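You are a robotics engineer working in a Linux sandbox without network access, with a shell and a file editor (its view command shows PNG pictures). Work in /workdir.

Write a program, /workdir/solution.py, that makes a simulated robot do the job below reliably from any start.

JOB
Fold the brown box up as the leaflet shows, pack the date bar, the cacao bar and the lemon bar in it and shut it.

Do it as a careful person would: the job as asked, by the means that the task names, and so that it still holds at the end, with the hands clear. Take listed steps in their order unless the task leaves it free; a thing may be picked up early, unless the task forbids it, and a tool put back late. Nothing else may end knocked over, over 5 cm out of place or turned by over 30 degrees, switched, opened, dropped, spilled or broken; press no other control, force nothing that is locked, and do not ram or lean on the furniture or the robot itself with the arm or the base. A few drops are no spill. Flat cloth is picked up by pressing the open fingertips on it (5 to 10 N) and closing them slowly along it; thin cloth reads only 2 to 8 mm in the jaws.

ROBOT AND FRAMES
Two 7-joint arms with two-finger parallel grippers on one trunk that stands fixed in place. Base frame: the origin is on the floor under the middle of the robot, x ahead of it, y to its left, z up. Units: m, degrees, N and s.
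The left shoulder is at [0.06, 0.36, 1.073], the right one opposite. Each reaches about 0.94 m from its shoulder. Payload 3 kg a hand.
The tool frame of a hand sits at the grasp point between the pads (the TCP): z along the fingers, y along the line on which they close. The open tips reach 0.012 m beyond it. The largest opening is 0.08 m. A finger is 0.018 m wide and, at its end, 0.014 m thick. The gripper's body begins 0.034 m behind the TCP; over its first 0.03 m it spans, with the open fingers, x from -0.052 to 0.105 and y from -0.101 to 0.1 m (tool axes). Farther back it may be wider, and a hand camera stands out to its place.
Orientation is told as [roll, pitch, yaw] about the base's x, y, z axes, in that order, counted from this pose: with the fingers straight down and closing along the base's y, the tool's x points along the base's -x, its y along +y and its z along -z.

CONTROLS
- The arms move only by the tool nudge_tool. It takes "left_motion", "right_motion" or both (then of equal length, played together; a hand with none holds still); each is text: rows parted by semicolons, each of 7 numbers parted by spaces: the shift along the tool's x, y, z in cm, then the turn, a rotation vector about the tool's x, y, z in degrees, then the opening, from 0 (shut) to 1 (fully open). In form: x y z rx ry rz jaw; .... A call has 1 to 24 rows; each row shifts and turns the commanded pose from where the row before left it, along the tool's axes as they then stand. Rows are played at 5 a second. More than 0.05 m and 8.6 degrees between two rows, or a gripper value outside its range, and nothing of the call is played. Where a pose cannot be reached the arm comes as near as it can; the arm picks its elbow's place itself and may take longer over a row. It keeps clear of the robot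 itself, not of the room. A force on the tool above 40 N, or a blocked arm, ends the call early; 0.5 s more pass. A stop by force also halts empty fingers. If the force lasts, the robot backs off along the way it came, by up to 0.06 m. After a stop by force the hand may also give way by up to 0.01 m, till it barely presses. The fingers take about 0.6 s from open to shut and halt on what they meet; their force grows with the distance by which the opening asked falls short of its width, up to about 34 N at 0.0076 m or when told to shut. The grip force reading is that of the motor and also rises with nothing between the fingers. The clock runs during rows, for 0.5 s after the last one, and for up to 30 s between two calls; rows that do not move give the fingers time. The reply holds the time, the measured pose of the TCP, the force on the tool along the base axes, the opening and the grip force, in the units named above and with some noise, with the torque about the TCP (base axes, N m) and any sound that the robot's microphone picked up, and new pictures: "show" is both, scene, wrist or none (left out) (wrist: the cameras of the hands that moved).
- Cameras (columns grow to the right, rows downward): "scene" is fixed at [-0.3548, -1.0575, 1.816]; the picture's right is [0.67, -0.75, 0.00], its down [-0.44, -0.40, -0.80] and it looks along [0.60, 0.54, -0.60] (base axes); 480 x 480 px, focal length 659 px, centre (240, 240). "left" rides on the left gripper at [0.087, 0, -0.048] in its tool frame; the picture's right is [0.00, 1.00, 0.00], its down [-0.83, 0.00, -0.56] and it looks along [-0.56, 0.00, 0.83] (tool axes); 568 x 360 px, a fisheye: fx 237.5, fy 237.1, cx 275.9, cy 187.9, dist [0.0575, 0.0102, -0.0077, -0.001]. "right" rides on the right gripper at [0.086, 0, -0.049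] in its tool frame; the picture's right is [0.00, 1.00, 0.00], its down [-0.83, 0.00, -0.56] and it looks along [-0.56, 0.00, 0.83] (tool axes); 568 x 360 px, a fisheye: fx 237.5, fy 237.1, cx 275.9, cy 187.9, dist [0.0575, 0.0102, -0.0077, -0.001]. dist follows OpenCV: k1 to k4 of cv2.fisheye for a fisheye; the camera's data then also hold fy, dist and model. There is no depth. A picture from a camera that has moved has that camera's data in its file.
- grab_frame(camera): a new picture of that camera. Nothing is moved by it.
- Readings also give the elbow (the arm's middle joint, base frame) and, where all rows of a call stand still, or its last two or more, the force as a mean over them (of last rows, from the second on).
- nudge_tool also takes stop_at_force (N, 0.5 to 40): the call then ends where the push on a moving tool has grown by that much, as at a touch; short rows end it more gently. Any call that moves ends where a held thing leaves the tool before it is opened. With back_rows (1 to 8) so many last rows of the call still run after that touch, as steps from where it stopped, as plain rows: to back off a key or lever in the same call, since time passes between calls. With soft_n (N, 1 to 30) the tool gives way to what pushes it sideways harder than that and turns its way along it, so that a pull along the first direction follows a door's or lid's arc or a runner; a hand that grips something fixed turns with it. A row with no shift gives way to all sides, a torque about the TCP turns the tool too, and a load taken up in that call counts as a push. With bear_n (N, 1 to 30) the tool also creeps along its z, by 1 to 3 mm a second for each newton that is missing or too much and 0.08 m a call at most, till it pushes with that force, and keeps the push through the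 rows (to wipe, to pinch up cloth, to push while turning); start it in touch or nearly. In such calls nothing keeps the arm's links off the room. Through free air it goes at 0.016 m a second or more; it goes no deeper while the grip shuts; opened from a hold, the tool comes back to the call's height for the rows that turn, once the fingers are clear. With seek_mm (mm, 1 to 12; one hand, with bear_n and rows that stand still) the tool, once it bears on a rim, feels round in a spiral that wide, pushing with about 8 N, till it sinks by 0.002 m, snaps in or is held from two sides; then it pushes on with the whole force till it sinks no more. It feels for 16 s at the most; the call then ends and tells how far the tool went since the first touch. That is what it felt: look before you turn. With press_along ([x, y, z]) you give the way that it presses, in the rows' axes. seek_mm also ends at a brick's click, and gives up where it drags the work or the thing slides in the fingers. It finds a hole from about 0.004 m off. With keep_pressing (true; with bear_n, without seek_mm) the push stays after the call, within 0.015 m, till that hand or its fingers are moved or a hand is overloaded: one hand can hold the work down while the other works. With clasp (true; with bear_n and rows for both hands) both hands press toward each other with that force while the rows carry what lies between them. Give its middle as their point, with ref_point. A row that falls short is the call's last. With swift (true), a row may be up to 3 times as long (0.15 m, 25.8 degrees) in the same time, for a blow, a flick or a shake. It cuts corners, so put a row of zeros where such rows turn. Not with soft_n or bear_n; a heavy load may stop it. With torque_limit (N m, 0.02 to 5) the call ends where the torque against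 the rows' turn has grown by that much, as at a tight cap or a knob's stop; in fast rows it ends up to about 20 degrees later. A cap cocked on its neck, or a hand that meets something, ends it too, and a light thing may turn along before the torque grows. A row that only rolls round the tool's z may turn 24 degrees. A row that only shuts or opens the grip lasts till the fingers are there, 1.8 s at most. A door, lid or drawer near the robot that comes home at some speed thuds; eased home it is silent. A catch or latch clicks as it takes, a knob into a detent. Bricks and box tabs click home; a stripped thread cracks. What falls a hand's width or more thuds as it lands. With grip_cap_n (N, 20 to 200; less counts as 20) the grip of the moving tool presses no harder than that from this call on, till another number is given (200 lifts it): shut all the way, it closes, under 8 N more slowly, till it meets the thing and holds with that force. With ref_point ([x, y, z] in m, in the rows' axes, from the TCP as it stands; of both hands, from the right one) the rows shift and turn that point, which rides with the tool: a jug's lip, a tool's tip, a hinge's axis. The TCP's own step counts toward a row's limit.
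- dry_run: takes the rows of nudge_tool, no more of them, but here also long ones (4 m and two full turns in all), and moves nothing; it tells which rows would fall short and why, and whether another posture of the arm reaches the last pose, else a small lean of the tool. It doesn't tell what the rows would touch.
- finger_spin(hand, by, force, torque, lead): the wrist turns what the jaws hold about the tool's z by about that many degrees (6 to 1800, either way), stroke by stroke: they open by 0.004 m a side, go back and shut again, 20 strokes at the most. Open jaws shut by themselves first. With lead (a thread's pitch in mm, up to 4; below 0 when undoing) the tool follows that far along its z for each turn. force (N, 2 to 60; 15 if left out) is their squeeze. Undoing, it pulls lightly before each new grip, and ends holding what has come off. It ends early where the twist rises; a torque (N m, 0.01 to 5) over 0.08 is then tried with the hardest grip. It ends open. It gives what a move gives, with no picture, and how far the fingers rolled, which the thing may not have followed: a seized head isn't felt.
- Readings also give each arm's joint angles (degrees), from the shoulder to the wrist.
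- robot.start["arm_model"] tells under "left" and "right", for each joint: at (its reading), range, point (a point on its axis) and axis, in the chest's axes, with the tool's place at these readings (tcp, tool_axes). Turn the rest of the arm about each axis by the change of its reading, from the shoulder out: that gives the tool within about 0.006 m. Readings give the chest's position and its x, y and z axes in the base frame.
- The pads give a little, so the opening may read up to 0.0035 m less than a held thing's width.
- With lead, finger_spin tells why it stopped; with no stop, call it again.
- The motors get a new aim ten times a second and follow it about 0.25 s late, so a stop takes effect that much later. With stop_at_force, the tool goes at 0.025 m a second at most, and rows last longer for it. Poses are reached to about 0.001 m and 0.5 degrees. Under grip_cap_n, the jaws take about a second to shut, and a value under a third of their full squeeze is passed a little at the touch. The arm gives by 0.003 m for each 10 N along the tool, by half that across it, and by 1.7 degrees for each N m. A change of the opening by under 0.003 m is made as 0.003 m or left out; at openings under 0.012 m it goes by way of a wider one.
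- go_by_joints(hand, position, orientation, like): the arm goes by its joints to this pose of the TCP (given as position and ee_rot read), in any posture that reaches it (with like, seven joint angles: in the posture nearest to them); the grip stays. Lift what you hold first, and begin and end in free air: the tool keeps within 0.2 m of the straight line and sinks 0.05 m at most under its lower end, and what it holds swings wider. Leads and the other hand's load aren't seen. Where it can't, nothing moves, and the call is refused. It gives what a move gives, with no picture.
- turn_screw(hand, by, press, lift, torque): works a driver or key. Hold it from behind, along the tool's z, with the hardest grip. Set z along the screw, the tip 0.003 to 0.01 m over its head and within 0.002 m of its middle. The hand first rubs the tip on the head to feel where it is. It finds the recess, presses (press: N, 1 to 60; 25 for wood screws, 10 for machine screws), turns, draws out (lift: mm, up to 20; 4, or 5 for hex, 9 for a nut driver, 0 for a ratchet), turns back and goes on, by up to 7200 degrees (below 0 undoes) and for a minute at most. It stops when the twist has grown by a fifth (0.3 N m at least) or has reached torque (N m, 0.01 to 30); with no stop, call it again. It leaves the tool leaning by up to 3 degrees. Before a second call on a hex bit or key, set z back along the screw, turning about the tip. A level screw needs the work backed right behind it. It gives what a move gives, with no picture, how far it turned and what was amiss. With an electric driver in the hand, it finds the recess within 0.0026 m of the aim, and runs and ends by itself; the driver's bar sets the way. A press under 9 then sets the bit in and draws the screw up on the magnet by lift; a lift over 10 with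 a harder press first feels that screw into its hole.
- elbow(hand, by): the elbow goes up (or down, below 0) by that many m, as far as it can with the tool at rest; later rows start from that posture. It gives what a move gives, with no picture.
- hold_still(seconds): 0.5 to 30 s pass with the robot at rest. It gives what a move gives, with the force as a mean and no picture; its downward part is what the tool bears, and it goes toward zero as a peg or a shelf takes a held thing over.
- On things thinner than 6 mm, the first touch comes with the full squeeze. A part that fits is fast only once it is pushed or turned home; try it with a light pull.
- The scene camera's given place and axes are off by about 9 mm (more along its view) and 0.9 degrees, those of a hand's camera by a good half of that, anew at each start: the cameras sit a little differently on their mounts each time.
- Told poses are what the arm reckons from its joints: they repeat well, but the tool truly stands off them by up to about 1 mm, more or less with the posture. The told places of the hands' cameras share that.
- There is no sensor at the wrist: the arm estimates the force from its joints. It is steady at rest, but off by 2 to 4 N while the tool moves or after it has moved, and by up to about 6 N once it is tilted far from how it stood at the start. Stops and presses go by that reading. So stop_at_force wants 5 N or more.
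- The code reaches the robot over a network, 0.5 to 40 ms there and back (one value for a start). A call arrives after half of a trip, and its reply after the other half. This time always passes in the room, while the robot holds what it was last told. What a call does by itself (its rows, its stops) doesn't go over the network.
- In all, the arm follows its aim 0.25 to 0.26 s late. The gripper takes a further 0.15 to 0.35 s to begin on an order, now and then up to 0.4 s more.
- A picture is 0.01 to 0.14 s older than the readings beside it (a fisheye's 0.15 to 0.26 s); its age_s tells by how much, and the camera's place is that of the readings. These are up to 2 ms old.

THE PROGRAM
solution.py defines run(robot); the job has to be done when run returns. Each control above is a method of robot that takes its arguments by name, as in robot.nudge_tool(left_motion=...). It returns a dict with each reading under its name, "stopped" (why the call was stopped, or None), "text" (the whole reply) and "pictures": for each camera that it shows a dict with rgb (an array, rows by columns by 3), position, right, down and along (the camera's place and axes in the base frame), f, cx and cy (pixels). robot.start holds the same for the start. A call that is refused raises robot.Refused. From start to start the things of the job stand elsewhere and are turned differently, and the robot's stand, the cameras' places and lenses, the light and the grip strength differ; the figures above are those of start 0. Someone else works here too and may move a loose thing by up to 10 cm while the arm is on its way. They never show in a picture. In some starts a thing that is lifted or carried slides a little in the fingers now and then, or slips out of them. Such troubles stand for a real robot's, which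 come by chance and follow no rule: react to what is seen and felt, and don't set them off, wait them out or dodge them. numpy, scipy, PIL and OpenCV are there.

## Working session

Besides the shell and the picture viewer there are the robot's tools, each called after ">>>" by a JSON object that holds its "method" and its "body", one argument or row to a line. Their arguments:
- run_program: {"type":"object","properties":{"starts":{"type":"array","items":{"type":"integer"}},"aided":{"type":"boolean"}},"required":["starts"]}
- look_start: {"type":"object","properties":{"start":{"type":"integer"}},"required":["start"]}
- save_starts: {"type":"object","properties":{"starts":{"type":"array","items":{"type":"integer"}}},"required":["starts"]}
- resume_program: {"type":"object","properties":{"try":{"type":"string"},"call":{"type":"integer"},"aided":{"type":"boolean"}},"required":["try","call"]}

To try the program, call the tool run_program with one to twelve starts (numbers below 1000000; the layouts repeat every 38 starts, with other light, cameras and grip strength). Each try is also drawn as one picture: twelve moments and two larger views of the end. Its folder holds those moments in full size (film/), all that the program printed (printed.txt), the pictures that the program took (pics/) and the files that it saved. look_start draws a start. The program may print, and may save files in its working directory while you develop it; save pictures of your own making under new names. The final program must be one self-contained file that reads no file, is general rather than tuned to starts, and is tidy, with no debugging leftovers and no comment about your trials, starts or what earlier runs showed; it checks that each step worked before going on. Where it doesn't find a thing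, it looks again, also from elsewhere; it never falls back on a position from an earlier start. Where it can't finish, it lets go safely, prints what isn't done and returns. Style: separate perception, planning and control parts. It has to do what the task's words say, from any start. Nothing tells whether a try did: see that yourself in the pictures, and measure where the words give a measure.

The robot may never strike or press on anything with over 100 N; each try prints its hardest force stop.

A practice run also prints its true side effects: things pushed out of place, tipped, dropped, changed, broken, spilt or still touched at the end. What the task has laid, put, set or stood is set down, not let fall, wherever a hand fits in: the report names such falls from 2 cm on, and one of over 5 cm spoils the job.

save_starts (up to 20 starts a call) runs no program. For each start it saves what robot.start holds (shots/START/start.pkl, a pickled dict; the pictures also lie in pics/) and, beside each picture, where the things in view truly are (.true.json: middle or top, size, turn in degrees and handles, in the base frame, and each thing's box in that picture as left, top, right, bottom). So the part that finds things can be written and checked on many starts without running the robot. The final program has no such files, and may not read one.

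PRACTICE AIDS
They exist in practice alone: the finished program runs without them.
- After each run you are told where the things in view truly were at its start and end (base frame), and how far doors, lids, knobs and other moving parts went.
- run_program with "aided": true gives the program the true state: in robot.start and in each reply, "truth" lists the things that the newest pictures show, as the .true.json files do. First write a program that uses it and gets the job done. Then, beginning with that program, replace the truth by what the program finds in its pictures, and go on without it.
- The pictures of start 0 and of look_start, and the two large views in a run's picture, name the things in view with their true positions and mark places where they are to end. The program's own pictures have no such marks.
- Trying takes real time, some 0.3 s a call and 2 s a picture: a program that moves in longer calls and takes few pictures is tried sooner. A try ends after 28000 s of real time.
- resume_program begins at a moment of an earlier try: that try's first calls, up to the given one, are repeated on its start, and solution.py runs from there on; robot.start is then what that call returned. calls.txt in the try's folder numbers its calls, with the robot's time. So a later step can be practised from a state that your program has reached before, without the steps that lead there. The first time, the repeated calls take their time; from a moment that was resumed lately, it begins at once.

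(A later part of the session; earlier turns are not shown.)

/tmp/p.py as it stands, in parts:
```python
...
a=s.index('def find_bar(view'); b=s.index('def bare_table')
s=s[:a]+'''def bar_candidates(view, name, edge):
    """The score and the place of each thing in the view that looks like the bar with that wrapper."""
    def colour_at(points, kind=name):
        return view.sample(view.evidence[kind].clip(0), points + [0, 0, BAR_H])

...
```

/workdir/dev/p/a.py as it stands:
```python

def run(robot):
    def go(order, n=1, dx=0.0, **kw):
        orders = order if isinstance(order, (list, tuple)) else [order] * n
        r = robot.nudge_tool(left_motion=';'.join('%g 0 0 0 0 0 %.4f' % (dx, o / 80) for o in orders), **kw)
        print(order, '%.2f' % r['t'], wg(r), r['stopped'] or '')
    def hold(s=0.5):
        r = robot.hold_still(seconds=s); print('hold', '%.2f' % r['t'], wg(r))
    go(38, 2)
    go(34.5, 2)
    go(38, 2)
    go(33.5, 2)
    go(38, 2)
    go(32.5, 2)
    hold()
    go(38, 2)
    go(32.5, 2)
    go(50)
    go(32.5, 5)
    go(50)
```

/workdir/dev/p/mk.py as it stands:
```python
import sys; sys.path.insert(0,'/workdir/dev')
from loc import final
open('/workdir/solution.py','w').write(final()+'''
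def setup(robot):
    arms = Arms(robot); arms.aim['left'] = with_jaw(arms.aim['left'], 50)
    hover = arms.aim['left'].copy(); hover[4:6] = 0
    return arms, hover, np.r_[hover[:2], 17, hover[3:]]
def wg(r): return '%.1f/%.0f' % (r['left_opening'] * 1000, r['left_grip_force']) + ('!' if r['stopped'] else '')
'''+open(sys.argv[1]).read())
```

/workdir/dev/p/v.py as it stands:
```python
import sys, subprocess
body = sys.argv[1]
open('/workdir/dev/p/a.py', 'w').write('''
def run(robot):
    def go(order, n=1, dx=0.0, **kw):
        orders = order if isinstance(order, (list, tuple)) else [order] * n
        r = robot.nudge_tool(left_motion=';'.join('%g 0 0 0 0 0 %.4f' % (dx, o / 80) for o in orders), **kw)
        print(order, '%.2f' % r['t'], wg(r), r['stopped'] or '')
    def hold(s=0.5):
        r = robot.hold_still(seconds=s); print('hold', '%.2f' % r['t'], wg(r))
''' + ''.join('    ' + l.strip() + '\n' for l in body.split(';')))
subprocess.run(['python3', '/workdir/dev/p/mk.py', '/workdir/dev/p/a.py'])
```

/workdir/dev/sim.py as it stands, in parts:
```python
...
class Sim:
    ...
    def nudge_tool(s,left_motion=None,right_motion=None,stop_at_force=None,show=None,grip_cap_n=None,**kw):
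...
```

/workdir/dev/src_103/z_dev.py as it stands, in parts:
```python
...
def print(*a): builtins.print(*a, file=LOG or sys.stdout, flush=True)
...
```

>>> {"method": "resume_program", "body": {
  "try": "103_start206",
  "call": 283
}}

```text
start 206: the program ran to its end; ended at 552 s after 5 calls; force stops 0; side effects: bar date broken; picture: runs/110_start206/film.png
truly, at the start (base frame, m): brown box middle [0.64, -0.278, 0.741], turned 172.0 degrees; date bar middle [0.623, 0.004, 0.749], turned 21.0 degrees; brown box inside top [0.64, -0.279, 0.743], turned 172.0 degrees; cacao bar middle [0.686, 0.106, 0.749], turned -66.0 degrees; lemon bar middle [0.834, 0.048, 0.749], turned 36.0 degrees; pothos cutting middle [0.669, 0.185, 0.824], turned -20.0 degrees; pothos cutting middle [0.723, 0.185, 0.824], turned 20.0 degrees; glass tube middle [0.669, 0.275, 0.813], turned -90.0 degrees; pothos cutting middle [0.777, 0.185, 0.824], turned -5.0 degrees; glass tube middle [0.723, 0.275, 0.813], turned -90.0 degrees; glass tube middle [0.777, 0.275, 0.813], turned -90.0 degrees; pothos cutting middle [0.831, 0.185, 0.824], turned 10.0 degrees; cutting holder middle [0.75, 0.185, 0.777], turned -90.0 degrees; brown box right side middle [0.538, -0.264, 0.741], turned to 0.0 degrees (shut 90.0, open 0.0); glass tube middle [0.831, 0.275, 0.813], turned -90.0 degrees; brown box right back ear middle [0.526, -0.356, 0.741], turned to 0.0 degrees (shut 90.0, open 0.0)
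truly, at the end (base frame, m): brown box middle [0.604, -0.161, 0.741], turned 163.0 degrees; date bar middle [0.621, 0.003, 0.749], turned 21.0 degrees; brown box inside top [0.604, -0.163, 0.743], turned 163.0 degrees; cacao bar middle [0.686, 0.106, 0.749], turned -66.0 degrees; lemon bar middle [0.834, 0.048, 0.749], turned 36.0 degrees; brown box front wall middle [0.625, -0.092, 0.763], turned to 89.3 degrees (shut 90.0, open 0.0); brown box wall top middle [0.624, -0.096, 0.785], turned to 87.0 degrees (shut 90.0, open 0.0); brown box inner wall middle [0.623, -0.099, 0.764], turned to 92.0 degrees (shut 90.0, open 0.0); brown box left front ear middle [0.676, -0.112, 0.764], turned to 89.5 degrees (shut 90.0, open 0.0); brown box right side middle [0.526, -0.138, 0.763], turned to 89.9 degrees (shut 90.0, open 0.0); brown box left side middle [0.683, -0.185, 0.763], turned to 88.9 degrees (shut 90.0, open 0.0); cutting holder middle [0.75, 0.185, 0.777], turned -90.0 degrees; brown box right back ear middle [0.53, -0.209, 0.763], turned to 92.1 degrees (shut 90.0, open 0.0); brown box lid flap middle [0.539, -0.38, 0.838], turned to 63.7 degrees (shut 90.0, open 0.0); brown box left back ear middle [0.64, -0.242, 0.763], turned to 92.7 degrees (shut 90.0, open 0.0); brown box back wall middle [0.578, -0.248, 0.751], turned to 27.4 degrees (shut 90.0, open 0.0)
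truly, parts that move: brown box right side turns from 90 (shut) to 0 (open) degrees: 0 at the start, 0 to 89.9 on the way, 89.9 at the end; brown box right back ear turns from 90 (shut) to 0 (open) degrees: 0 at the start, 0 to 92.1 on the way, 92.1 at the end; brown box front wall turns from 90 (shut) to 0 (open) degrees: 89.3 at the start, 89.3 to 89.3 on the way, 89.3 at the end; brown box wall top turns from 90 (shut) to 0 (open) degrees: 87 at the start, 87 to 87 on the way, 87 at the end; brown box inner wall turns from 90 (shut) to 0 (open) degrees: 92 at the start, 92 to 92 on the way, 92 at the end; brown box left front ear turns from 90 (shut) to 0 (open) degrees: 89.5 at the start, 89.5 to 89.5 on the way, 89.5 at the end; brown box left side turns from 90 (shut) to 0 (open) degrees: 88.9 at the start, 88.9 to 88.9 on the way, 88.9 at the end; brown box lid flap turns from 90 (shut) to 0 (open) degrees: 63.7 at the start, 63.7 to 63.7 on the way, 63.7 at the end
32.5 547.40 28.6/23 
32.5 548.70 32.2/0 
hold 549.70 32.2/0
hold 550.70 32.2/0
50 551.90 50.2/0
```

```bash
cd /workdir; python3 dev/p/v.py "go(38, 2); go(34.5, 2); go(38, 2); go(33.5, 2); go(38, 2); go(32.5, 2); hold(); go(38, 2); go(32.5, 2); go(50); go(32.5, 5); go(50)"
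```

```text
(no output)
```

>>> {"method": "resume_program", "body": {
  "try": "103_start206",
  "call": 283
}}

```text
start 206: the program ran to its end; ended at 561 s after 12 calls; force stops 0; side effects: none; picture: runs/111_start206/film.png
truly, at the start (base frame, m): brown box middle [0.64, -0.278, 0.741], turned 172.0 degrees; date bar middle [0.623, 0.004, 0.749], turned 21.0 degrees; brown box inside top [0.64, -0.279, 0.743], turned 172.0 degrees; cacao bar middle [0.686, 0.106, 0.749], turned -66.0 degrees; lemon bar middle [0.834, 0.048, 0.749], turned 36.0 degrees; pothos cutting middle [0.669, 0.185, 0.824], turned -20.0 degrees; pothos cutting middle [0.723, 0.185, 0.824], turned 20.0 degrees; glass tube middle [0.669, 0.275, 0.813], turned -90.0 degrees; pothos cutting middle [0.777, 0.185, 0.824], turned -5.0 degrees; glass tube middle [0.723, 0.275, 0.813], turned -90.0 degrees; glass tube middle [0.777, 0.275, 0.813], turned -90.0 degrees; pothos cutting middle [0.831, 0.185, 0.824], turned 10.0 degrees; cutting holder middle [0.75, 0.185, 0.777], turned -90.0 degrees; brown box right side middle [0.538, -0.264, 0.741], turned to 0.0 degrees (shut 90.0, open 0.0); glass tube middle [0.831, 0.275, 0.813], turned -90.0 degrees; brown box right back ear middle [0.526, -0.356, 0.741], turned to 0.0 degrees (shut 90.0, open 0.0)
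truly, at the end (base frame, m): brown box middle [0.604, -0.161, 0.741], turned 163.0 degrees; date bar middle [0.622, 0.003, 0.749], turned 21.0 degrees; brown box inside top [0.604, -0.163, 0.743], turned 163.0 degrees; cacao bar middle [0.686, 0.106, 0.749], turned -66.0 degrees; lemon bar middle [0.834, 0.048, 0.749], turned 36.0 degrees; brown box front wall middle [0.625, -0.092, 0.763], turned to 89.3 degrees (shut 90.0, open 0.0); brown box wall top middle [0.624, -0.096, 0.785], turned to 87.0 degrees (shut 90.0, open 0.0); brown box inner wall middle [0.623, -0.099, 0.764], turned to 92.0 degrees (shut 90.0, open 0.0); brown box left front ear middle [0.676, -0.112, 0.764], turned to 89.5 degrees (shut 90.0, open 0.0); brown box right side middle [0.526, -0.138, 0.763], turned to 89.9 degrees (shut 90.0, open 0.0); brown box left side middle [0.683, -0.185, 0.763], turned to 88.9 degrees (shut 90.0, open 0.0); cutting holder middle [0.75, 0.185, 0.777], turned -90.0 degrees; brown box right back ear middle [0.53, -0.209, 0.763], turned to 92.1 degrees (shut 90.0, open 0.0); brown box lid flap middle [0.539, -0.38, 0.838], turned to 63.7 degrees (shut 90.0, open 0.0); brown box left back ear middle [0.64, -0.242, 0.763], turned to 92.7 degrees (shut 90.0, open 0.0); brown box back wall middle [0.578, -0.248, 0.751], turned to 27.4 degrees (shut 90.0, open 0.0)
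truly, parts that move: brown box right side turns from 90 (shut) to 0 (open) degrees: 0 at the start, 0 to 89.9 on the way, 89.9 at the end; brown box right back ear turns from 90 (shut) to 0 (open) degrees: 0 at the start, 0 to 92.1 on the way, 92.1 at the end; brown box front wall turns from 90 (shut) to 0 (open) degrees: 89.3 at the start, 89.3 to 89.3 on the way, 89.3 at the end; brown box wall top turns from 90 (shut) to 0 (open) degrees: 87 at the start, 87 to 87 on the way, 87 at the end; brown box inner wall turns from 90 (shut) to 0 (open) degrees: 92 at the start, 92 to 92 on the way, 92 at the end; brown box left front ear turns from 90 (shut) to 0 (open) degrees: 89.5 at the start, 89.5 to 89.5 on the way, 89.5 at the end; brown box left side turns from 90 (shut) to 0 (open) degrees: 88.9 at the start, 88.9 to 88.9 on the way, 88.9 at the end; brown box lid flap turns from 90 (shut) to 0 (open) degrees: 63.7 at the start, 63.7 to 63.7 on the way, 63.7 at the end
38 547.60 38.4/0 
34.5 548.60 34.4/0 
38 549.50 38.4/0 
33.5 550.80 33.5/0 
38 552.20 38.5/0 
32.5 553.50 31.6/6 
hold 554.50 31.6/6
38 555.70 37.6/0 
32.5 556.70 31.7/6! stopped in row 2 (left hand): the held thing left the tool; the commanded pose is now the measured one
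50 557.90 49.7/0 
32.5 560.00 31.7/6 
50 560.90 49.7/0
```

```bash
cd /workdir; cat > dev/p/s.py <<'E'
import sys, subprocess
open('/workdir/dev/p/a.py', 'w').write('''
def run(robot):
    st = {}
    def go(order, n=1, dx=0.0, dy=0.0, **kw):
        r = st['r'] = robot.nudge_tool(left_motion=';'.join(['%g %g 0 0 0 %%s %.4f' %% 0 % (dx, dy, order / 80)] * n) if False else ';'.join(['%g %g 0 0 0 0 %.4f' % (dx, dy / 10 / n, order / 80)] * n), **kw)
        return wg(r)
    rng = np.random.default_rng(SEED)
    go(38, 2); go(34.5, 2); y = 0.0; out = []
    for k in range(COUNT):
        go(50 + rng.uniform(-0.5, 0.5))
        step = rng.uniform(1.5, 3.5) * (-1 if y > 0 else 1); y += step
        go(st['r']['left_opening'] * 1000, dy=step)
        s = CLOSE
        f = st['r']['left_grip_force']
        if f < 0.5 or f > 9:
            s += '>' + go(32.5, 3)
        out.append(s)
        if len(out) > 1 and all('>' in s for s in out[-2:]): break
    print(len(out), ' '.join(out)); go(50)
'''.replace("';'.join(['%g %g 0 0 0 %%s %.4f' %% 0 % (dx, dy, order / 80)] * n) if False else ", '').replace('SEED', sys.argv[1]).replace('COUNT', sys.argv[2]).replace('CLOSE', sys.argv[3]))
subprocess.run(['python3', '/workdir/dev/p/mk.py', '/workdir/dev/p/a.py'])
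E
python3 dev/p/s.py 1 40 "go(32.5, 3)"; python3 -c "import solution"
```

```text
(no output)
```

>>> {"method": "resume_program", "body": {
  "try": "103_start206",
  "call": 283
}}

```text
start 206: the program ran to its end; ended at 685 s after 123 calls; force stops 0; side effects: none; picture: runs/112_start206/film.png
truly, at the start (base frame, m): brown box middle [0.64, -0.278, 0.741], turned 172.0 degrees; date bar middle [0.623, 0.004, 0.749], turned 21.0 degrees; brown box inside top [0.64, -0.279, 0.743], turned 172.0 degrees; cacao bar middle [0.686, 0.106, 0.749], turned -66.0 degrees; lemon bar middle [0.834, 0.048, 0.749], turned 36.0 degrees; pothos cutting middle [0.669, 0.185, 0.824], turned -20.0 degrees; pothos cutting middle [0.723, 0.185, 0.824], turned 20.0 degrees; glass tube middle [0.669, 0.275, 0.813], turned -90.0 degrees; pothos cutting middle [0.777, 0.185, 0.824], turned -5.0 degrees; glass tube middle [0.723, 0.275, 0.813], turned -90.0 degrees; glass tube middle [0.777, 0.275, 0.813], turned -90.0 degrees; pothos cutting middle [0.831, 0.185, 0.824], turned 10.0 degrees; cutting holder middle [0.75, 0.185, 0.777], turned -90.0 degrees; brown box right side middle [0.538, -0.264, 0.741], turned to 0.0 degrees (shut 90.0, open 0.0); glass tube middle [0.831, 0.275, 0.813], turned -90.0 degrees; brown box right back ear middle [0.526, -0.356, 0.741], turned to 0.0 degrees (shut 90.0, open 0.0)
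truly, at the end (base frame, m): brown box middle [0.604, -0.161, 0.741], turned 163.0 degrees; date bar middle [0.621, 0.004, 0.749], turned 21.0 degrees; brown box inside top [0.604, -0.163, 0.743], turned 163.0 degrees; cacao bar middle [0.686, 0.106, 0.749], turned -66.0 degrees; lemon bar middle [0.834, 0.048, 0.749], turned 36.0 degrees; brown box front wall middle [0.625, -0.092, 0.763], turned to 89.3 degrees (shut 90.0, open 0.0); brown box wall top middle [0.624, -0.096, 0.785], turned to 87.0 degrees (shut 90.0, open 0.0); brown box inner wall middle [0.623, -0.099, 0.764], turned to 92.0 degrees (shut 90.0, open 0.0); brown box left front ear middle [0.676, -0.112, 0.764], turned to 89.5 degrees (shut 90.0, open 0.0); brown box right side middle [0.526, -0.138, 0.763], turned to 89.9 degrees (shut 90.0, open 0.0); brown box left side middle [0.683, -0.185, 0.763], turned to 88.9 degrees (shut 90.0, open 0.0); cutting holder middle [0.75, 0.185, 0.777], turned -90.0 degrees; brown box right back ear middle [0.53, -0.209, 0.763], turned to 92.1 degrees (shut 90.0, open 0.0); brown box lid flap middle [0.539, -0.38, 0.838], turned to 63.7 degrees (shut 90.0, open 0.0); brown box left back ear middle [0.64, -0.242, 0.763], turned to 92.7 degrees (shut 90.0, open 0.0); brown box back wall middle [0.578, -0.248, 0.751], turned to 27.4 degrees (shut 90.0, open 0.0)
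truly, parts that move: brown box right side turns from 90 (shut) to 0 (open) degrees: 0 at the start, 0 to 89.9 on the way, 89.9 at the end; brown box right back ear turns from 90 (shut) to 0 (open) degrees: 0 at the start, 0 to 92.1 on the way, 92.1 at the end; brown box front wall turns from 90 (shut) to 0 (open) degrees: 89.3 at the start, 89.3 to 89.3 on the way, 89.3 at the end; brown box wall top turns from 90 (shut) to 0 (open) degrees: 87 at the start, 87 to 87 on the way, 87 at the end; brown box inner wall turns from 90 (shut) to 0 (open) degrees: 92 at the start, 92 to 92 on the way, 92 at the end; brown box left front ear turns from 90 (shut) to 0 (open) degrees: 89.5 at the start, 89.5 to 89.5 on the way, 89.5 at the end; brown box left side turns from 90 (shut) to 0 (open) degrees: 88.9 at the start, 88.9 to 88.9 on the way, 88.9 at the end; brown box lid flap turns from 90 (shut) to 0 (open) degrees: 63.7 at the start, 63.7 to 63.7 on the way, 63.7 at the end
40 31.7/6 31.7/6 31.7/6 31.7/6 31.7/6 31.7/6 31.7/6 31.7/5! 31.7/6 31.7/6! 31.6/6 31.6/7 31.7/6! 31.7/6 31.7/6 31.7/6 31.7/6 31.6/7 31.6/6 31.7/6! 31.7/6 31.7/6 31.6/6 31.6/6 31.7/5 31.6/7 31.7/6 31.7/6 31.6/6 31.7/6 31.7/5 31.7/6 31.7/6 31.7/6 31.7/6 31.6/6 31.7/6 31.7/6 31.7/6 31.7/6
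```

```bash
cd /workdir; python3 dev/p/s.py 2 40 "go(32.5, 3)"
```

```text
(no output)
```

>>> {"method": "resume_program", "body": {
  "try": "103_start206",
  "call": 283
}}

```text
start 206: the program ran to its end; ended at 683 s after 123 calls; force stops 0; side effects: none; picture: runs/113_start206/film.png
truly, at the start (base frame, m): brown box middle [0.64, -0.278, 0.741], turned 172.0 degrees; date bar middle [0.623, 0.004, 0.749], turned 21.0 degrees; brown box inside top [0.64, -0.279, 0.743], turned 172.0 degrees; cacao bar middle [0.686, 0.106, 0.749], turned -66.0 degrees; lemon bar middle [0.834, 0.048, 0.749], turned 36.0 degrees; pothos cutting middle [0.669, 0.185, 0.824], turned -20.0 degrees; pothos cutting middle [0.723, 0.185, 0.824], turned 20.0 degrees; glass tube middle [0.669, 0.275, 0.813], turned -90.0 degrees; pothos cutting middle [0.777, 0.185, 0.824], turned -5.0 degrees; glass tube middle [0.723, 0.275, 0.813], turned -90.0 degrees; glass tube middle [0.777, 0.275, 0.813], turned -90.0 degrees; pothos cutting middle [0.831, 0.185, 0.824], turned 10.0 degrees; cutting holder middle [0.75, 0.185, 0.777], turned -90.0 degrees; brown box right side middle [0.538, -0.264, 0.741], turned to 0.0 degrees (shut 90.0, open 0.0); glass tube middle [0.831, 0.275, 0.813], turned -90.0 degrees; brown box right back ear middle [0.526, -0.356, 0.741], turned to 0.0 degrees (shut 90.0, open 0.0)
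truly, at the end (base frame, m): brown box middle [0.604, -0.161, 0.741], turned 163.0 degrees; date bar middle [0.621, 0.004, 0.749], turned 21.0 degrees; brown box inside top [0.604, -0.163, 0.743], turned 163.0 degrees; cacao bar middle [0.686, 0.106, 0.749], turned -66.0 degrees; lemon bar middle [0.834, 0.048, 0.749], turned 36.0 degrees; brown box front wall middle [0.625, -0.092, 0.763], turned to 89.3 degrees (shut 90.0, open 0.0); brown box wall top middle [0.624, -0.096, 0.785], turned to 87.0 degrees (shut 90.0, open 0.0); brown box inner wall middle [0.623, -0.099, 0.764], turned to 92.0 degrees (shut 90.0, open 0.0); brown box left front ear middle [0.676, -0.112, 0.764], turned to 89.5 degrees (shut 90.0, open 0.0); brown box right side middle [0.526, -0.138, 0.763], turned to 89.9 degrees (shut 90.0, open 0.0); brown box left side middle [0.683, -0.185, 0.763], turned to 88.9 degrees (shut 90.0, open 0.0); cutting holder middle [0.75, 0.185, 0.777], turned -90.0 degrees; brown box right back ear middle [0.53, -0.209, 0.763], turned to 92.1 degrees (shut 90.0, open 0.0); brown box lid flap middle [0.539, -0.38, 0.838], turned to 63.7 degrees (shut 90.0, open 0.0); brown box left back ear middle [0.64, -0.242, 0.763], turned to 92.7 degrees (shut 90.0, open 0.0); brown box back wall middle [0.578, -0.248, 0.751], turned to 27.4 degrees (shut 90.0, open 0.0)
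truly, parts that move: brown box right side turns from 90 (shut) to 0 (open) degrees: 0 at the start, 0 to 89.9 on the way, 89.9 at the end; brown box right back ear turns from 90 (shut) to 0 (open) degrees: 0 at the start, 0 to 92.1 on the way, 92.1 at the end; brown box front wall turns from 90 (shut) to 0 (open) degrees: 89.3 at the start, 89.3 to 89.3 on the way, 89.3 at the end; brown box wall top turns from 90 (shut) to 0 (open) degrees: 87 at the start, 87 to 87 on the way, 87 at the end; brown box inner wall turns from 90 (shut) to 0 (open) degrees: 92 at the start, 92 to 92 on the way, 92 at the end; brown box left front ear turns from 90 (shut) to 0 (open) degrees: 89.5 at the start, 89.5 to 89.5 on the way, 89.5 at the end; brown box left side turns from 90 (shut) to 0 (open) degrees: 88.9 at the start, 88.9 to 88.9 on the way, 88.9 at the end; brown box lid flap turns from 90 (shut) to 0 (open) degrees: 63.7 at the start, 63.7 to 63.7 on the way, 63.7 at the end
40 31.7/6 31.7/6 31.6/6 31.7/6 31.7/6 31.7/6 31.7/6! 31.7/6 31.7/6 31.7/6 31.7/6 31.7/6 31.7/6 31.7/6 31.7/5! 31.7/6 31.7/6 31.7/6! 31.6/6 31.7/6! 31.7/6! 31.7/5! 31.7/6! 31.7/6 31.7/5! 31.6/7 31.7/6 31.7/6 31.6/5 31.6/6 31.7/6 31.6/6 31.6/6 31.6/6 31.7/6 31.6/7 31.7/6 31.8/6 31.6/6 31.7/6
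```

```bash
cd /workdir; python3 dev/p/v.py "go(33.3, 1, 0.02); hold(); hold(); go(50); go(33.3, 2); go(50); go(33.3, 2); go(38); go(33.3, 2); go(38); go(33.3, 2); go(38); go(33.1, 2); go(38); go(33.1, 2); go(50)"
```

```text
(no output)
```

>>> {"method": "resume_program", "body": {
  "try": "103_start206",
  "call": 283
}}

```text
start 206: the program ran to its end; ended at 569 s after 16 calls; force stops 0; side effects: none; picture: runs/114_start206/film.png
truly, at the start (base frame, m): brown box middle [0.64, -0.278, 0.741], turned 172.0 degrees; date bar middle [0.623, 0.004, 0.749], turned 21.0 degrees; brown box inside top [0.64, -0.279, 0.743], turned 172.0 degrees; cacao bar middle [0.686, 0.106, 0.749], turned -66.0 degrees; lemon bar middle [0.834, 0.048, 0.749], turned 36.0 degrees; pothos cutting middle [0.669, 0.185, 0.824], turned -20.0 degrees; pothos cutting middle [0.723, 0.185, 0.824], turned 20.0 degrees; glass tube middle [0.669, 0.275, 0.813], turned -90.0 degrees; pothos cutting middle [0.777, 0.185, 0.824], turned -5.0 degrees; glass tube middle [0.723, 0.275, 0.813], turned -90.0 degrees; glass tube middle [0.777, 0.275, 0.813], turned -90.0 degrees; pothos cutting middle [0.831, 0.185, 0.824], turned 10.0 degrees; cutting holder middle [0.75, 0.185, 0.777], turned -90.0 degrees; brown box right side middle [0.538, -0.264, 0.741], turned to 0.0 degrees (shut 90.0, open 0.0); glass tube middle [0.831, 0.275, 0.813], turned -90.0 degrees; brown box right back ear middle [0.526, -0.356, 0.741], turned to 0.0 degrees (shut 90.0, open 0.0)
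truly, at the end (base frame, m): brown box middle [0.604, -0.161, 0.741], turned 163.0 degrees; date bar middle [0.622, 0.003, 0.749], turned 21.0 degrees; brown box inside top [0.604, -0.163, 0.743], turned 163.0 degrees; cacao bar middle [0.686, 0.106, 0.749], turned -66.0 degrees; lemon bar middle [0.834, 0.048, 0.749], turned 36.0 degrees; brown box front wall middle [0.625, -0.092, 0.763], turned to 89.3 degrees (shut 90.0, open 0.0); brown box wall top middle [0.624, -0.096, 0.785], turned to 87.0 degrees (shut 90.0, open 0.0); brown box inner wall middle [0.623, -0.099, 0.764], turned to 92.0 degrees (shut 90.0, open 0.0); brown box left front ear middle [0.676, -0.112, 0.764], turned to 89.5 degrees (shut 90.0, open 0.0); brown box right side middle [0.526, -0.138, 0.763], turned to 89.9 degrees (shut 90.0, open 0.0); brown box left side middle [0.683, -0.185, 0.763], turned to 88.9 degrees (shut 90.0, open 0.0); cutting holder middle [0.75, 0.185, 0.777], turned -90.0 degrees; brown box right back ear middle [0.53, -0.209, 0.763], turned to 92.1 degrees (shut 90.0, open 0.0); brown box lid flap middle [0.539, -0.38, 0.838], turned to 63.7 degrees (shut 90.0, open 0.0); brown box left back ear middle [0.64, -0.242, 0.763], turned to 92.7 degrees (shut 90.0, open 0.0); brown box back wall middle [0.578, -0.248, 0.751], turned to 27.4 degrees (shut 90.0, open 0.0)
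truly, parts that move: brown box right side turns from 90 (shut) to 0 (open) degrees: 0 at the start, 0 to 89.9 on the way, 89.9 at the end; brown box right back ear turns from 90 (shut) to 0 (open) degrees: 0 at the start, 0 to 92.1 on the way, 92.1 at the end; brown box front wall turns from 90 (shut) to 0 (open) degrees: 89.3 at the start, 89.3 to 89.3 on the way, 89.3 at the end; brown box wall top turns from 90 (shut) to 0 (open) degrees: 87 at the start, 87 to 87 on the way, 87 at the end; brown box inner wall turns from 90 (shut) to 0 (open) degrees: 92 at the start, 92 to 92 on the way, 92 at the end; brown box left front ear turns from 90 (shut) to 0 (open) degrees: 89.5 at the start, 89.5 to 89.5 on the way, 89.5 at the end; brown box left side turns from 90 (shut) to 0 (open) degrees: 88.9 at the start, 88.9 to 88.9 on the way, 88.9 at the end; brown box lid flap turns from 90 (shut) to 0 (open) degrees: 63.7 at the start, 63.7 to 63.7 on the way, 63.7 at the end
33.3 547.40 33.5/0 
hold 548.50 33.5/0
hold 549.50 33.5/1
50 550.60 50.5/0 
33.3 556.40 33.5/0 
50 557.50 49.5/0 
33.3 558.80 33.5/0 
38 559.80 37.5/0 
33.3 560.90 33.5/0 
38 561.80 37.5/0 
33.3 563.20 33.5/0 
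38 564.30 37.5/0 
33.1 565.60 33.5/0 
38 566.80 37.5/0 
33.1 567.90 33.5/0 
50 568.90 49.5/0
```

```bash
cd /workdir; python3 dev/p/v.py "hold(); go(32.5, 1, 0.02); hold(); go(50)"
```

```text
(no output)
```

>>> {"method": "resume_program", "body": {
  "try": "103_start206",
  "call": 283
}}

```text
start 206: the program ran to its end; ended at 551 s after 4 calls; force stops 0; side effects: bar date broken; picture: runs/115_start206/film.png
truly, at the start (base frame, m): brown box middle [0.64, -0.278, 0.741], turned 172.0 degrees; date bar middle [0.623, 0.004, 0.749], turned 21.0 degrees; brown box inside top [0.64, -0.279, 0.743], turned 172.0 degrees; cacao bar middle [0.686, 0.106, 0.749], turned -66.0 degrees; lemon bar middle [0.834, 0.048, 0.749], turned 36.0 degrees; pothos cutting middle [0.669, 0.185, 0.824], turned -20.0 degrees; pothos cutting middle [0.723, 0.185, 0.824], turned 20.0 degrees; glass tube middle [0.669, 0.275, 0.813], turned -90.0 degrees; pothos cutting middle [0.777, 0.185, 0.824], turned -5.0 degrees; glass tube middle [0.723, 0.275, 0.813], turned -90.0 degrees; glass tube middle [0.777, 0.275, 0.813], turned -90.0 degrees; pothos cutting middle [0.831, 0.185, 0.824], turned 10.0 degrees; cutting holder middle [0.75, 0.185, 0.777], turned -90.0 degrees; brown box right side middle [0.538, -0.264, 0.741], turned to 0.0 degrees (shut 90.0, open 0.0); glass tube middle [0.831, 0.275, 0.813], turned -90.0 degrees; brown box right back ear middle [0.526, -0.356, 0.741], turned to 0.0 degrees (shut 90.0, open 0.0)
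truly, at the end (base frame, m): brown box middle [0.604, -0.161, 0.741], turned 163.0 degrees; date bar middle [0.622, 0.003, 0.749], turned 21.0 degrees; brown box inside top [0.604, -0.163, 0.743], turned 163.0 degrees; cacao bar middle [0.686, 0.106, 0.749], turned -66.0 degrees; lemon bar middle [0.834, 0.048, 0.749], turned 36.0 degrees; brown box front wall middle [0.625, -0.092, 0.763], turned to 89.3 degrees (shut 90.0, open 0.0); brown box wall top middle [0.624, -0.096, 0.785], turned to 87.0 degrees (shut 90.0, open 0.0); brown box inner wall middle [0.623, -0.099, 0.764], turned to 92.0 degrees (shut 90.0, open 0.0); brown box left front ear middle [0.676, -0.112, 0.764], turned to 89.5 degrees (shut 90.0, open 0.0); brown box right side middle [0.526, -0.138, 0.763], turned to 89.9 degrees (shut 90.0, open 0.0); brown box left side middle [0.683, -0.185, 0.763], turned to 88.9 degrees (shut 90.0, open 0.0); cutting holder middle [0.75, 0.185, 0.777], turned -90.0 degrees; brown box right back ear middle [0.53, -0.209, 0.763], turned to 92.1 degrees (shut 90.0, open 0.0); brown box lid flap middle [0.539, -0.38, 0.838], turned to 63.7 degrees (shut 90.0, open 0.0); brown box left back ear middle [0.64, -0.242, 0.763], turned to 92.7 degrees (shut 90.0, open 0.0); brown box back wall middle [0.578, -0.248, 0.751], turned to 27.4 degrees (shut 90.0, open 0.0)
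truly, parts that move: brown box right side turns from 90 (shut) to 0 (open) degrees: 0 at the start, 0 to 89.9 on the way, 89.9 at the end; brown box right back ear turns from 90 (shut) to 0 (open) degrees: 0 at the start, 0 to 92.1 on the way, 92.1 at the end; brown box front wall turns from 90 (shut) to 0 (open) degrees: 89.3 at the start, 89.3 to 89.3 on the way, 89.3 at the end; brown box wall top turns from 90 (shut) to 0 (open) degrees: 87 at the start, 87 to 87 on the way, 87 at the end; brown box inner wall turns from 90 (shut) to 0 (open) degrees: 92 at the start, 92 to 92 on the way, 92 at the end; brown box left front ear turns from 90 (shut) to 0 (open) degrees: 89.5 at the start, 89.5 to 89.5 on the way, 89.5 at the end; brown box left side turns from 90 (shut) to 0 (open) degrees: 88.9 at the start, 88.9 to 88.9 on the way, 88.9 at the end; brown box lid flap turns from 90 (shut) to 0 (open) degrees: 63.7 at the start, 63.7 to 63.7 on the way, 63.7 at the end
hold 547.30 50.4/0
32.5 549.20 32.0/0 
hold 550.20 32.0/0
50 551.40 50.0/0
```

```bash
cd /workdir; python3 dev/p/v.py "go(30.5, 1, 0.02); hold(); hold(); go(50)"
```

```text
(no output)
```

>>> {"method": "resume_program", "body": {
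  "try": "103_start206",
  "call": 283
}}

```text
start 206: the program ran to its end; ended at 551 s after 4 calls; force stops 0; side effects: none; picture: runs/116_start206/film.png
truly, at the start (base frame, m): brown box middle [0.64, -0.278, 0.741], turned 172.0 degrees; date bar middle [0.623, 0.004, 0.749], turned 21.0 degrees; brown box inside top [0.64, -0.279, 0.743], turned 172.0 degrees; cacao bar middle [0.686, 0.106, 0.749], turned -66.0 degrees; lemon bar middle [0.834, 0.048, 0.749], turned 36.0 degrees; pothos cutting middle [0.669, 0.185, 0.824], turned -20.0 degrees; pothos cutting middle [0.723, 0.185, 0.824], turned 20.0 degrees; glass tube middle [0.669, 0.275, 0.813], turned -90.0 degrees; pothos cutting middle [0.777, 0.185, 0.824], turned -5.0 degrees; glass tube middle [0.723, 0.275, 0.813], turned -90.0 degrees; glass tube middle [0.777, 0.275, 0.813], turned -90.0 degrees; pothos cutting middle [0.831, 0.185, 0.824], turned 10.0 degrees; cutting holder middle [0.75, 0.185, 0.777], turned -90.0 degrees; brown box right side middle [0.538, -0.264, 0.741], turned to 0.0 degrees (shut 90.0, open 0.0); glass tube middle [0.831, 0.275, 0.813], turned -90.0 degrees; brown box right back ear middle [0.526, -0.356, 0.741], turned to 0.0 degrees (shut 90.0, open 0.0)
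truly, at the end (base frame, m): brown box middle [0.604, -0.161, 0.741], turned 163.0 degrees; date bar middle [0.622, 0.003, 0.749], turned 21.0 degrees; brown box inside top [0.604, -0.163, 0.743], turned 163.0 degrees; cacao bar middle [0.686, 0.106, 0.749], turned -66.0 degrees; lemon bar middle [0.834, 0.048, 0.749], turned 36.0 degrees; brown box front wall middle [0.625, -0.092, 0.763], turned to 89.3 degrees (shut 90.0, open 0.0); brown box wall top middle [0.624, -0.096, 0.785], turned to 87.0 degrees (shut 90.0, open 0.0); brown box inner wall middle [0.623, -0.099, 0.764], turned to 92.0 degrees (shut 90.0, open 0.0); brown box left front ear middle [0.676, -0.112, 0.764], turned to 89.5 degrees (shut 90.0, open 0.0); brown box right side middle [0.526, -0.138, 0.763], turned to 89.9 degrees (shut 90.0, open 0.0); brown box left side middle [0.683, -0.185, 0.763], turned to 88.9 degrees (shut 90.0, open 0.0); cutting holder middle [0.75, 0.185, 0.777], turned -90.0 degrees; brown box right back ear middle [0.53, -0.209, 0.763], turned to 92.1 degrees (shut 90.0, open 0.0); brown box lid flap middle [0.539, -0.38, 0.838], turned to 63.7 degrees (shut 90.0, open 0.0); brown box left back ear middle [0.64, -0.242, 0.763], turned to 92.7 degrees (shut 90.0, open 0.0); brown box back wall middle [0.578, -0.248, 0.751], turned to 27.4 degrees (shut 90.0, open 0.0)
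truly, parts that move: brown box right side turns from 90 (shut) to 0 (open) degrees: 0 at the start, 0 to 89.9 on the way, 89.9 at the end; brown box right back ear turns from 90 (shut) to 0 (open) degrees: 0 at the start, 0 to 92.1 on the way, 92.1 at the end; brown box front wall turns from 90 (shut) to 0 (open) degrees: 89.3 at the start, 89.3 to 89.3 on the way, 89.3 at the end; brown box wall top turns from 90 (shut) to 0 (open) degrees: 87 at the start, 87 to 87 on the way, 87 at the end; brown box inner wall turns from 90 (shut) to 0 (open) degrees: 92 at the start, 92 to 92 on the way, 92 at the end; brown box left front ear turns from 90 (shut) to 0 (open) degrees: 89.5 at the start, 89.5 to 89.5 on the way, 89.5 at the end; brown box left side turns from 90 (shut) to 0 (open) degrees: 88.9 at the start, 88.9 to 88.9 on the way, 88.9 at the end; brown box lid flap turns from 90 (shut) to 0 (open) degrees: 63.7 at the start, 63.7 to 63.7 on the way, 63.7 at the end
30.5 547.70 30.7/4! stopped in row 1 (left hand): the held thing left the tool; the commanded pose is now the measured one
hold 548.70 30.9/4
hold 549.80 30.9/4
50 550.70 49.9/0
```

```bash
cd /workdir; cp dev/final_b.py solution.py; for d in runs/103_*; do cmp solution.py $d/solution.py || echo DIFF $d; done; echo same-as-run-103; python3 -c "import solution; print('imports')"; python3 -m pyflakes solution.py 2>&1 | head; echo "-- file access / truth / debug:"; grep -nE "open\(|pickle|truth|debug|report\(|#dbg|imwrite|\.save\(|import os|import sys|time\.sleep" solution.py; echo "-- prints:"; grep -n "print(" solution.py; echo "-- words:"; grep -niE "trial|earlier run|start [0-9]|probe|practice" solution.py; echo "-- sections:"; grep -nE "^# -|^import|^from" solution.py; sed -n 1,14p solution.py; sed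 -n '/^def run/,$p' solution.py
```

```text
same-as-run-103
imports
python3.13: No module named pyflakes
-- file access / truth / debug:
-- prints:
1547:            print("Stopped: %s. Not done: %s." % (trouble, "; ".join(what for what, _ in steps[done:])))
-- words:
-- sections:
2:import re
3:from itertools import islice, product
5:import cv2
6:import numpy as np
7:from scipy.spatial.transform import Rotation
73:# ---------------------------------------------------------------- perception
513:# ------------------------------------------------------------------ planning
929:# ------------------------------------------------------------------- control
1055:# ------------------------------------------------------------------- the job
"""Fold a roll-end mailer box, pack three bars in it and shut it."""
import re
from itertools import islice, product

import cv2
import numpy as np
from scipy.spatial.transform import Rotation

# Lengths are in mm and angles in degrees throughout; heights count from the table top.
# Box frame: origin under the middle of the base, +y toward the lid, +x toward the right side.
HANDS = ("left", "right")
TABLE_Z = 740.0
DOWN = np.diag([-1.0, 1.0, -1.0])
CARD = 3.0
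def run(robot):
    job = Job(robot)
    steps = job.steps()
    for done, (_, step) in enumerate(steps):
        try:
            step()
        except Exception as trouble:
            print("Stopped: %s. Not done: %s." % (trouble, "; ".join(what for what, _ in steps[done:])))
            job.let_go()
            return
    job.step_aside("right")
```

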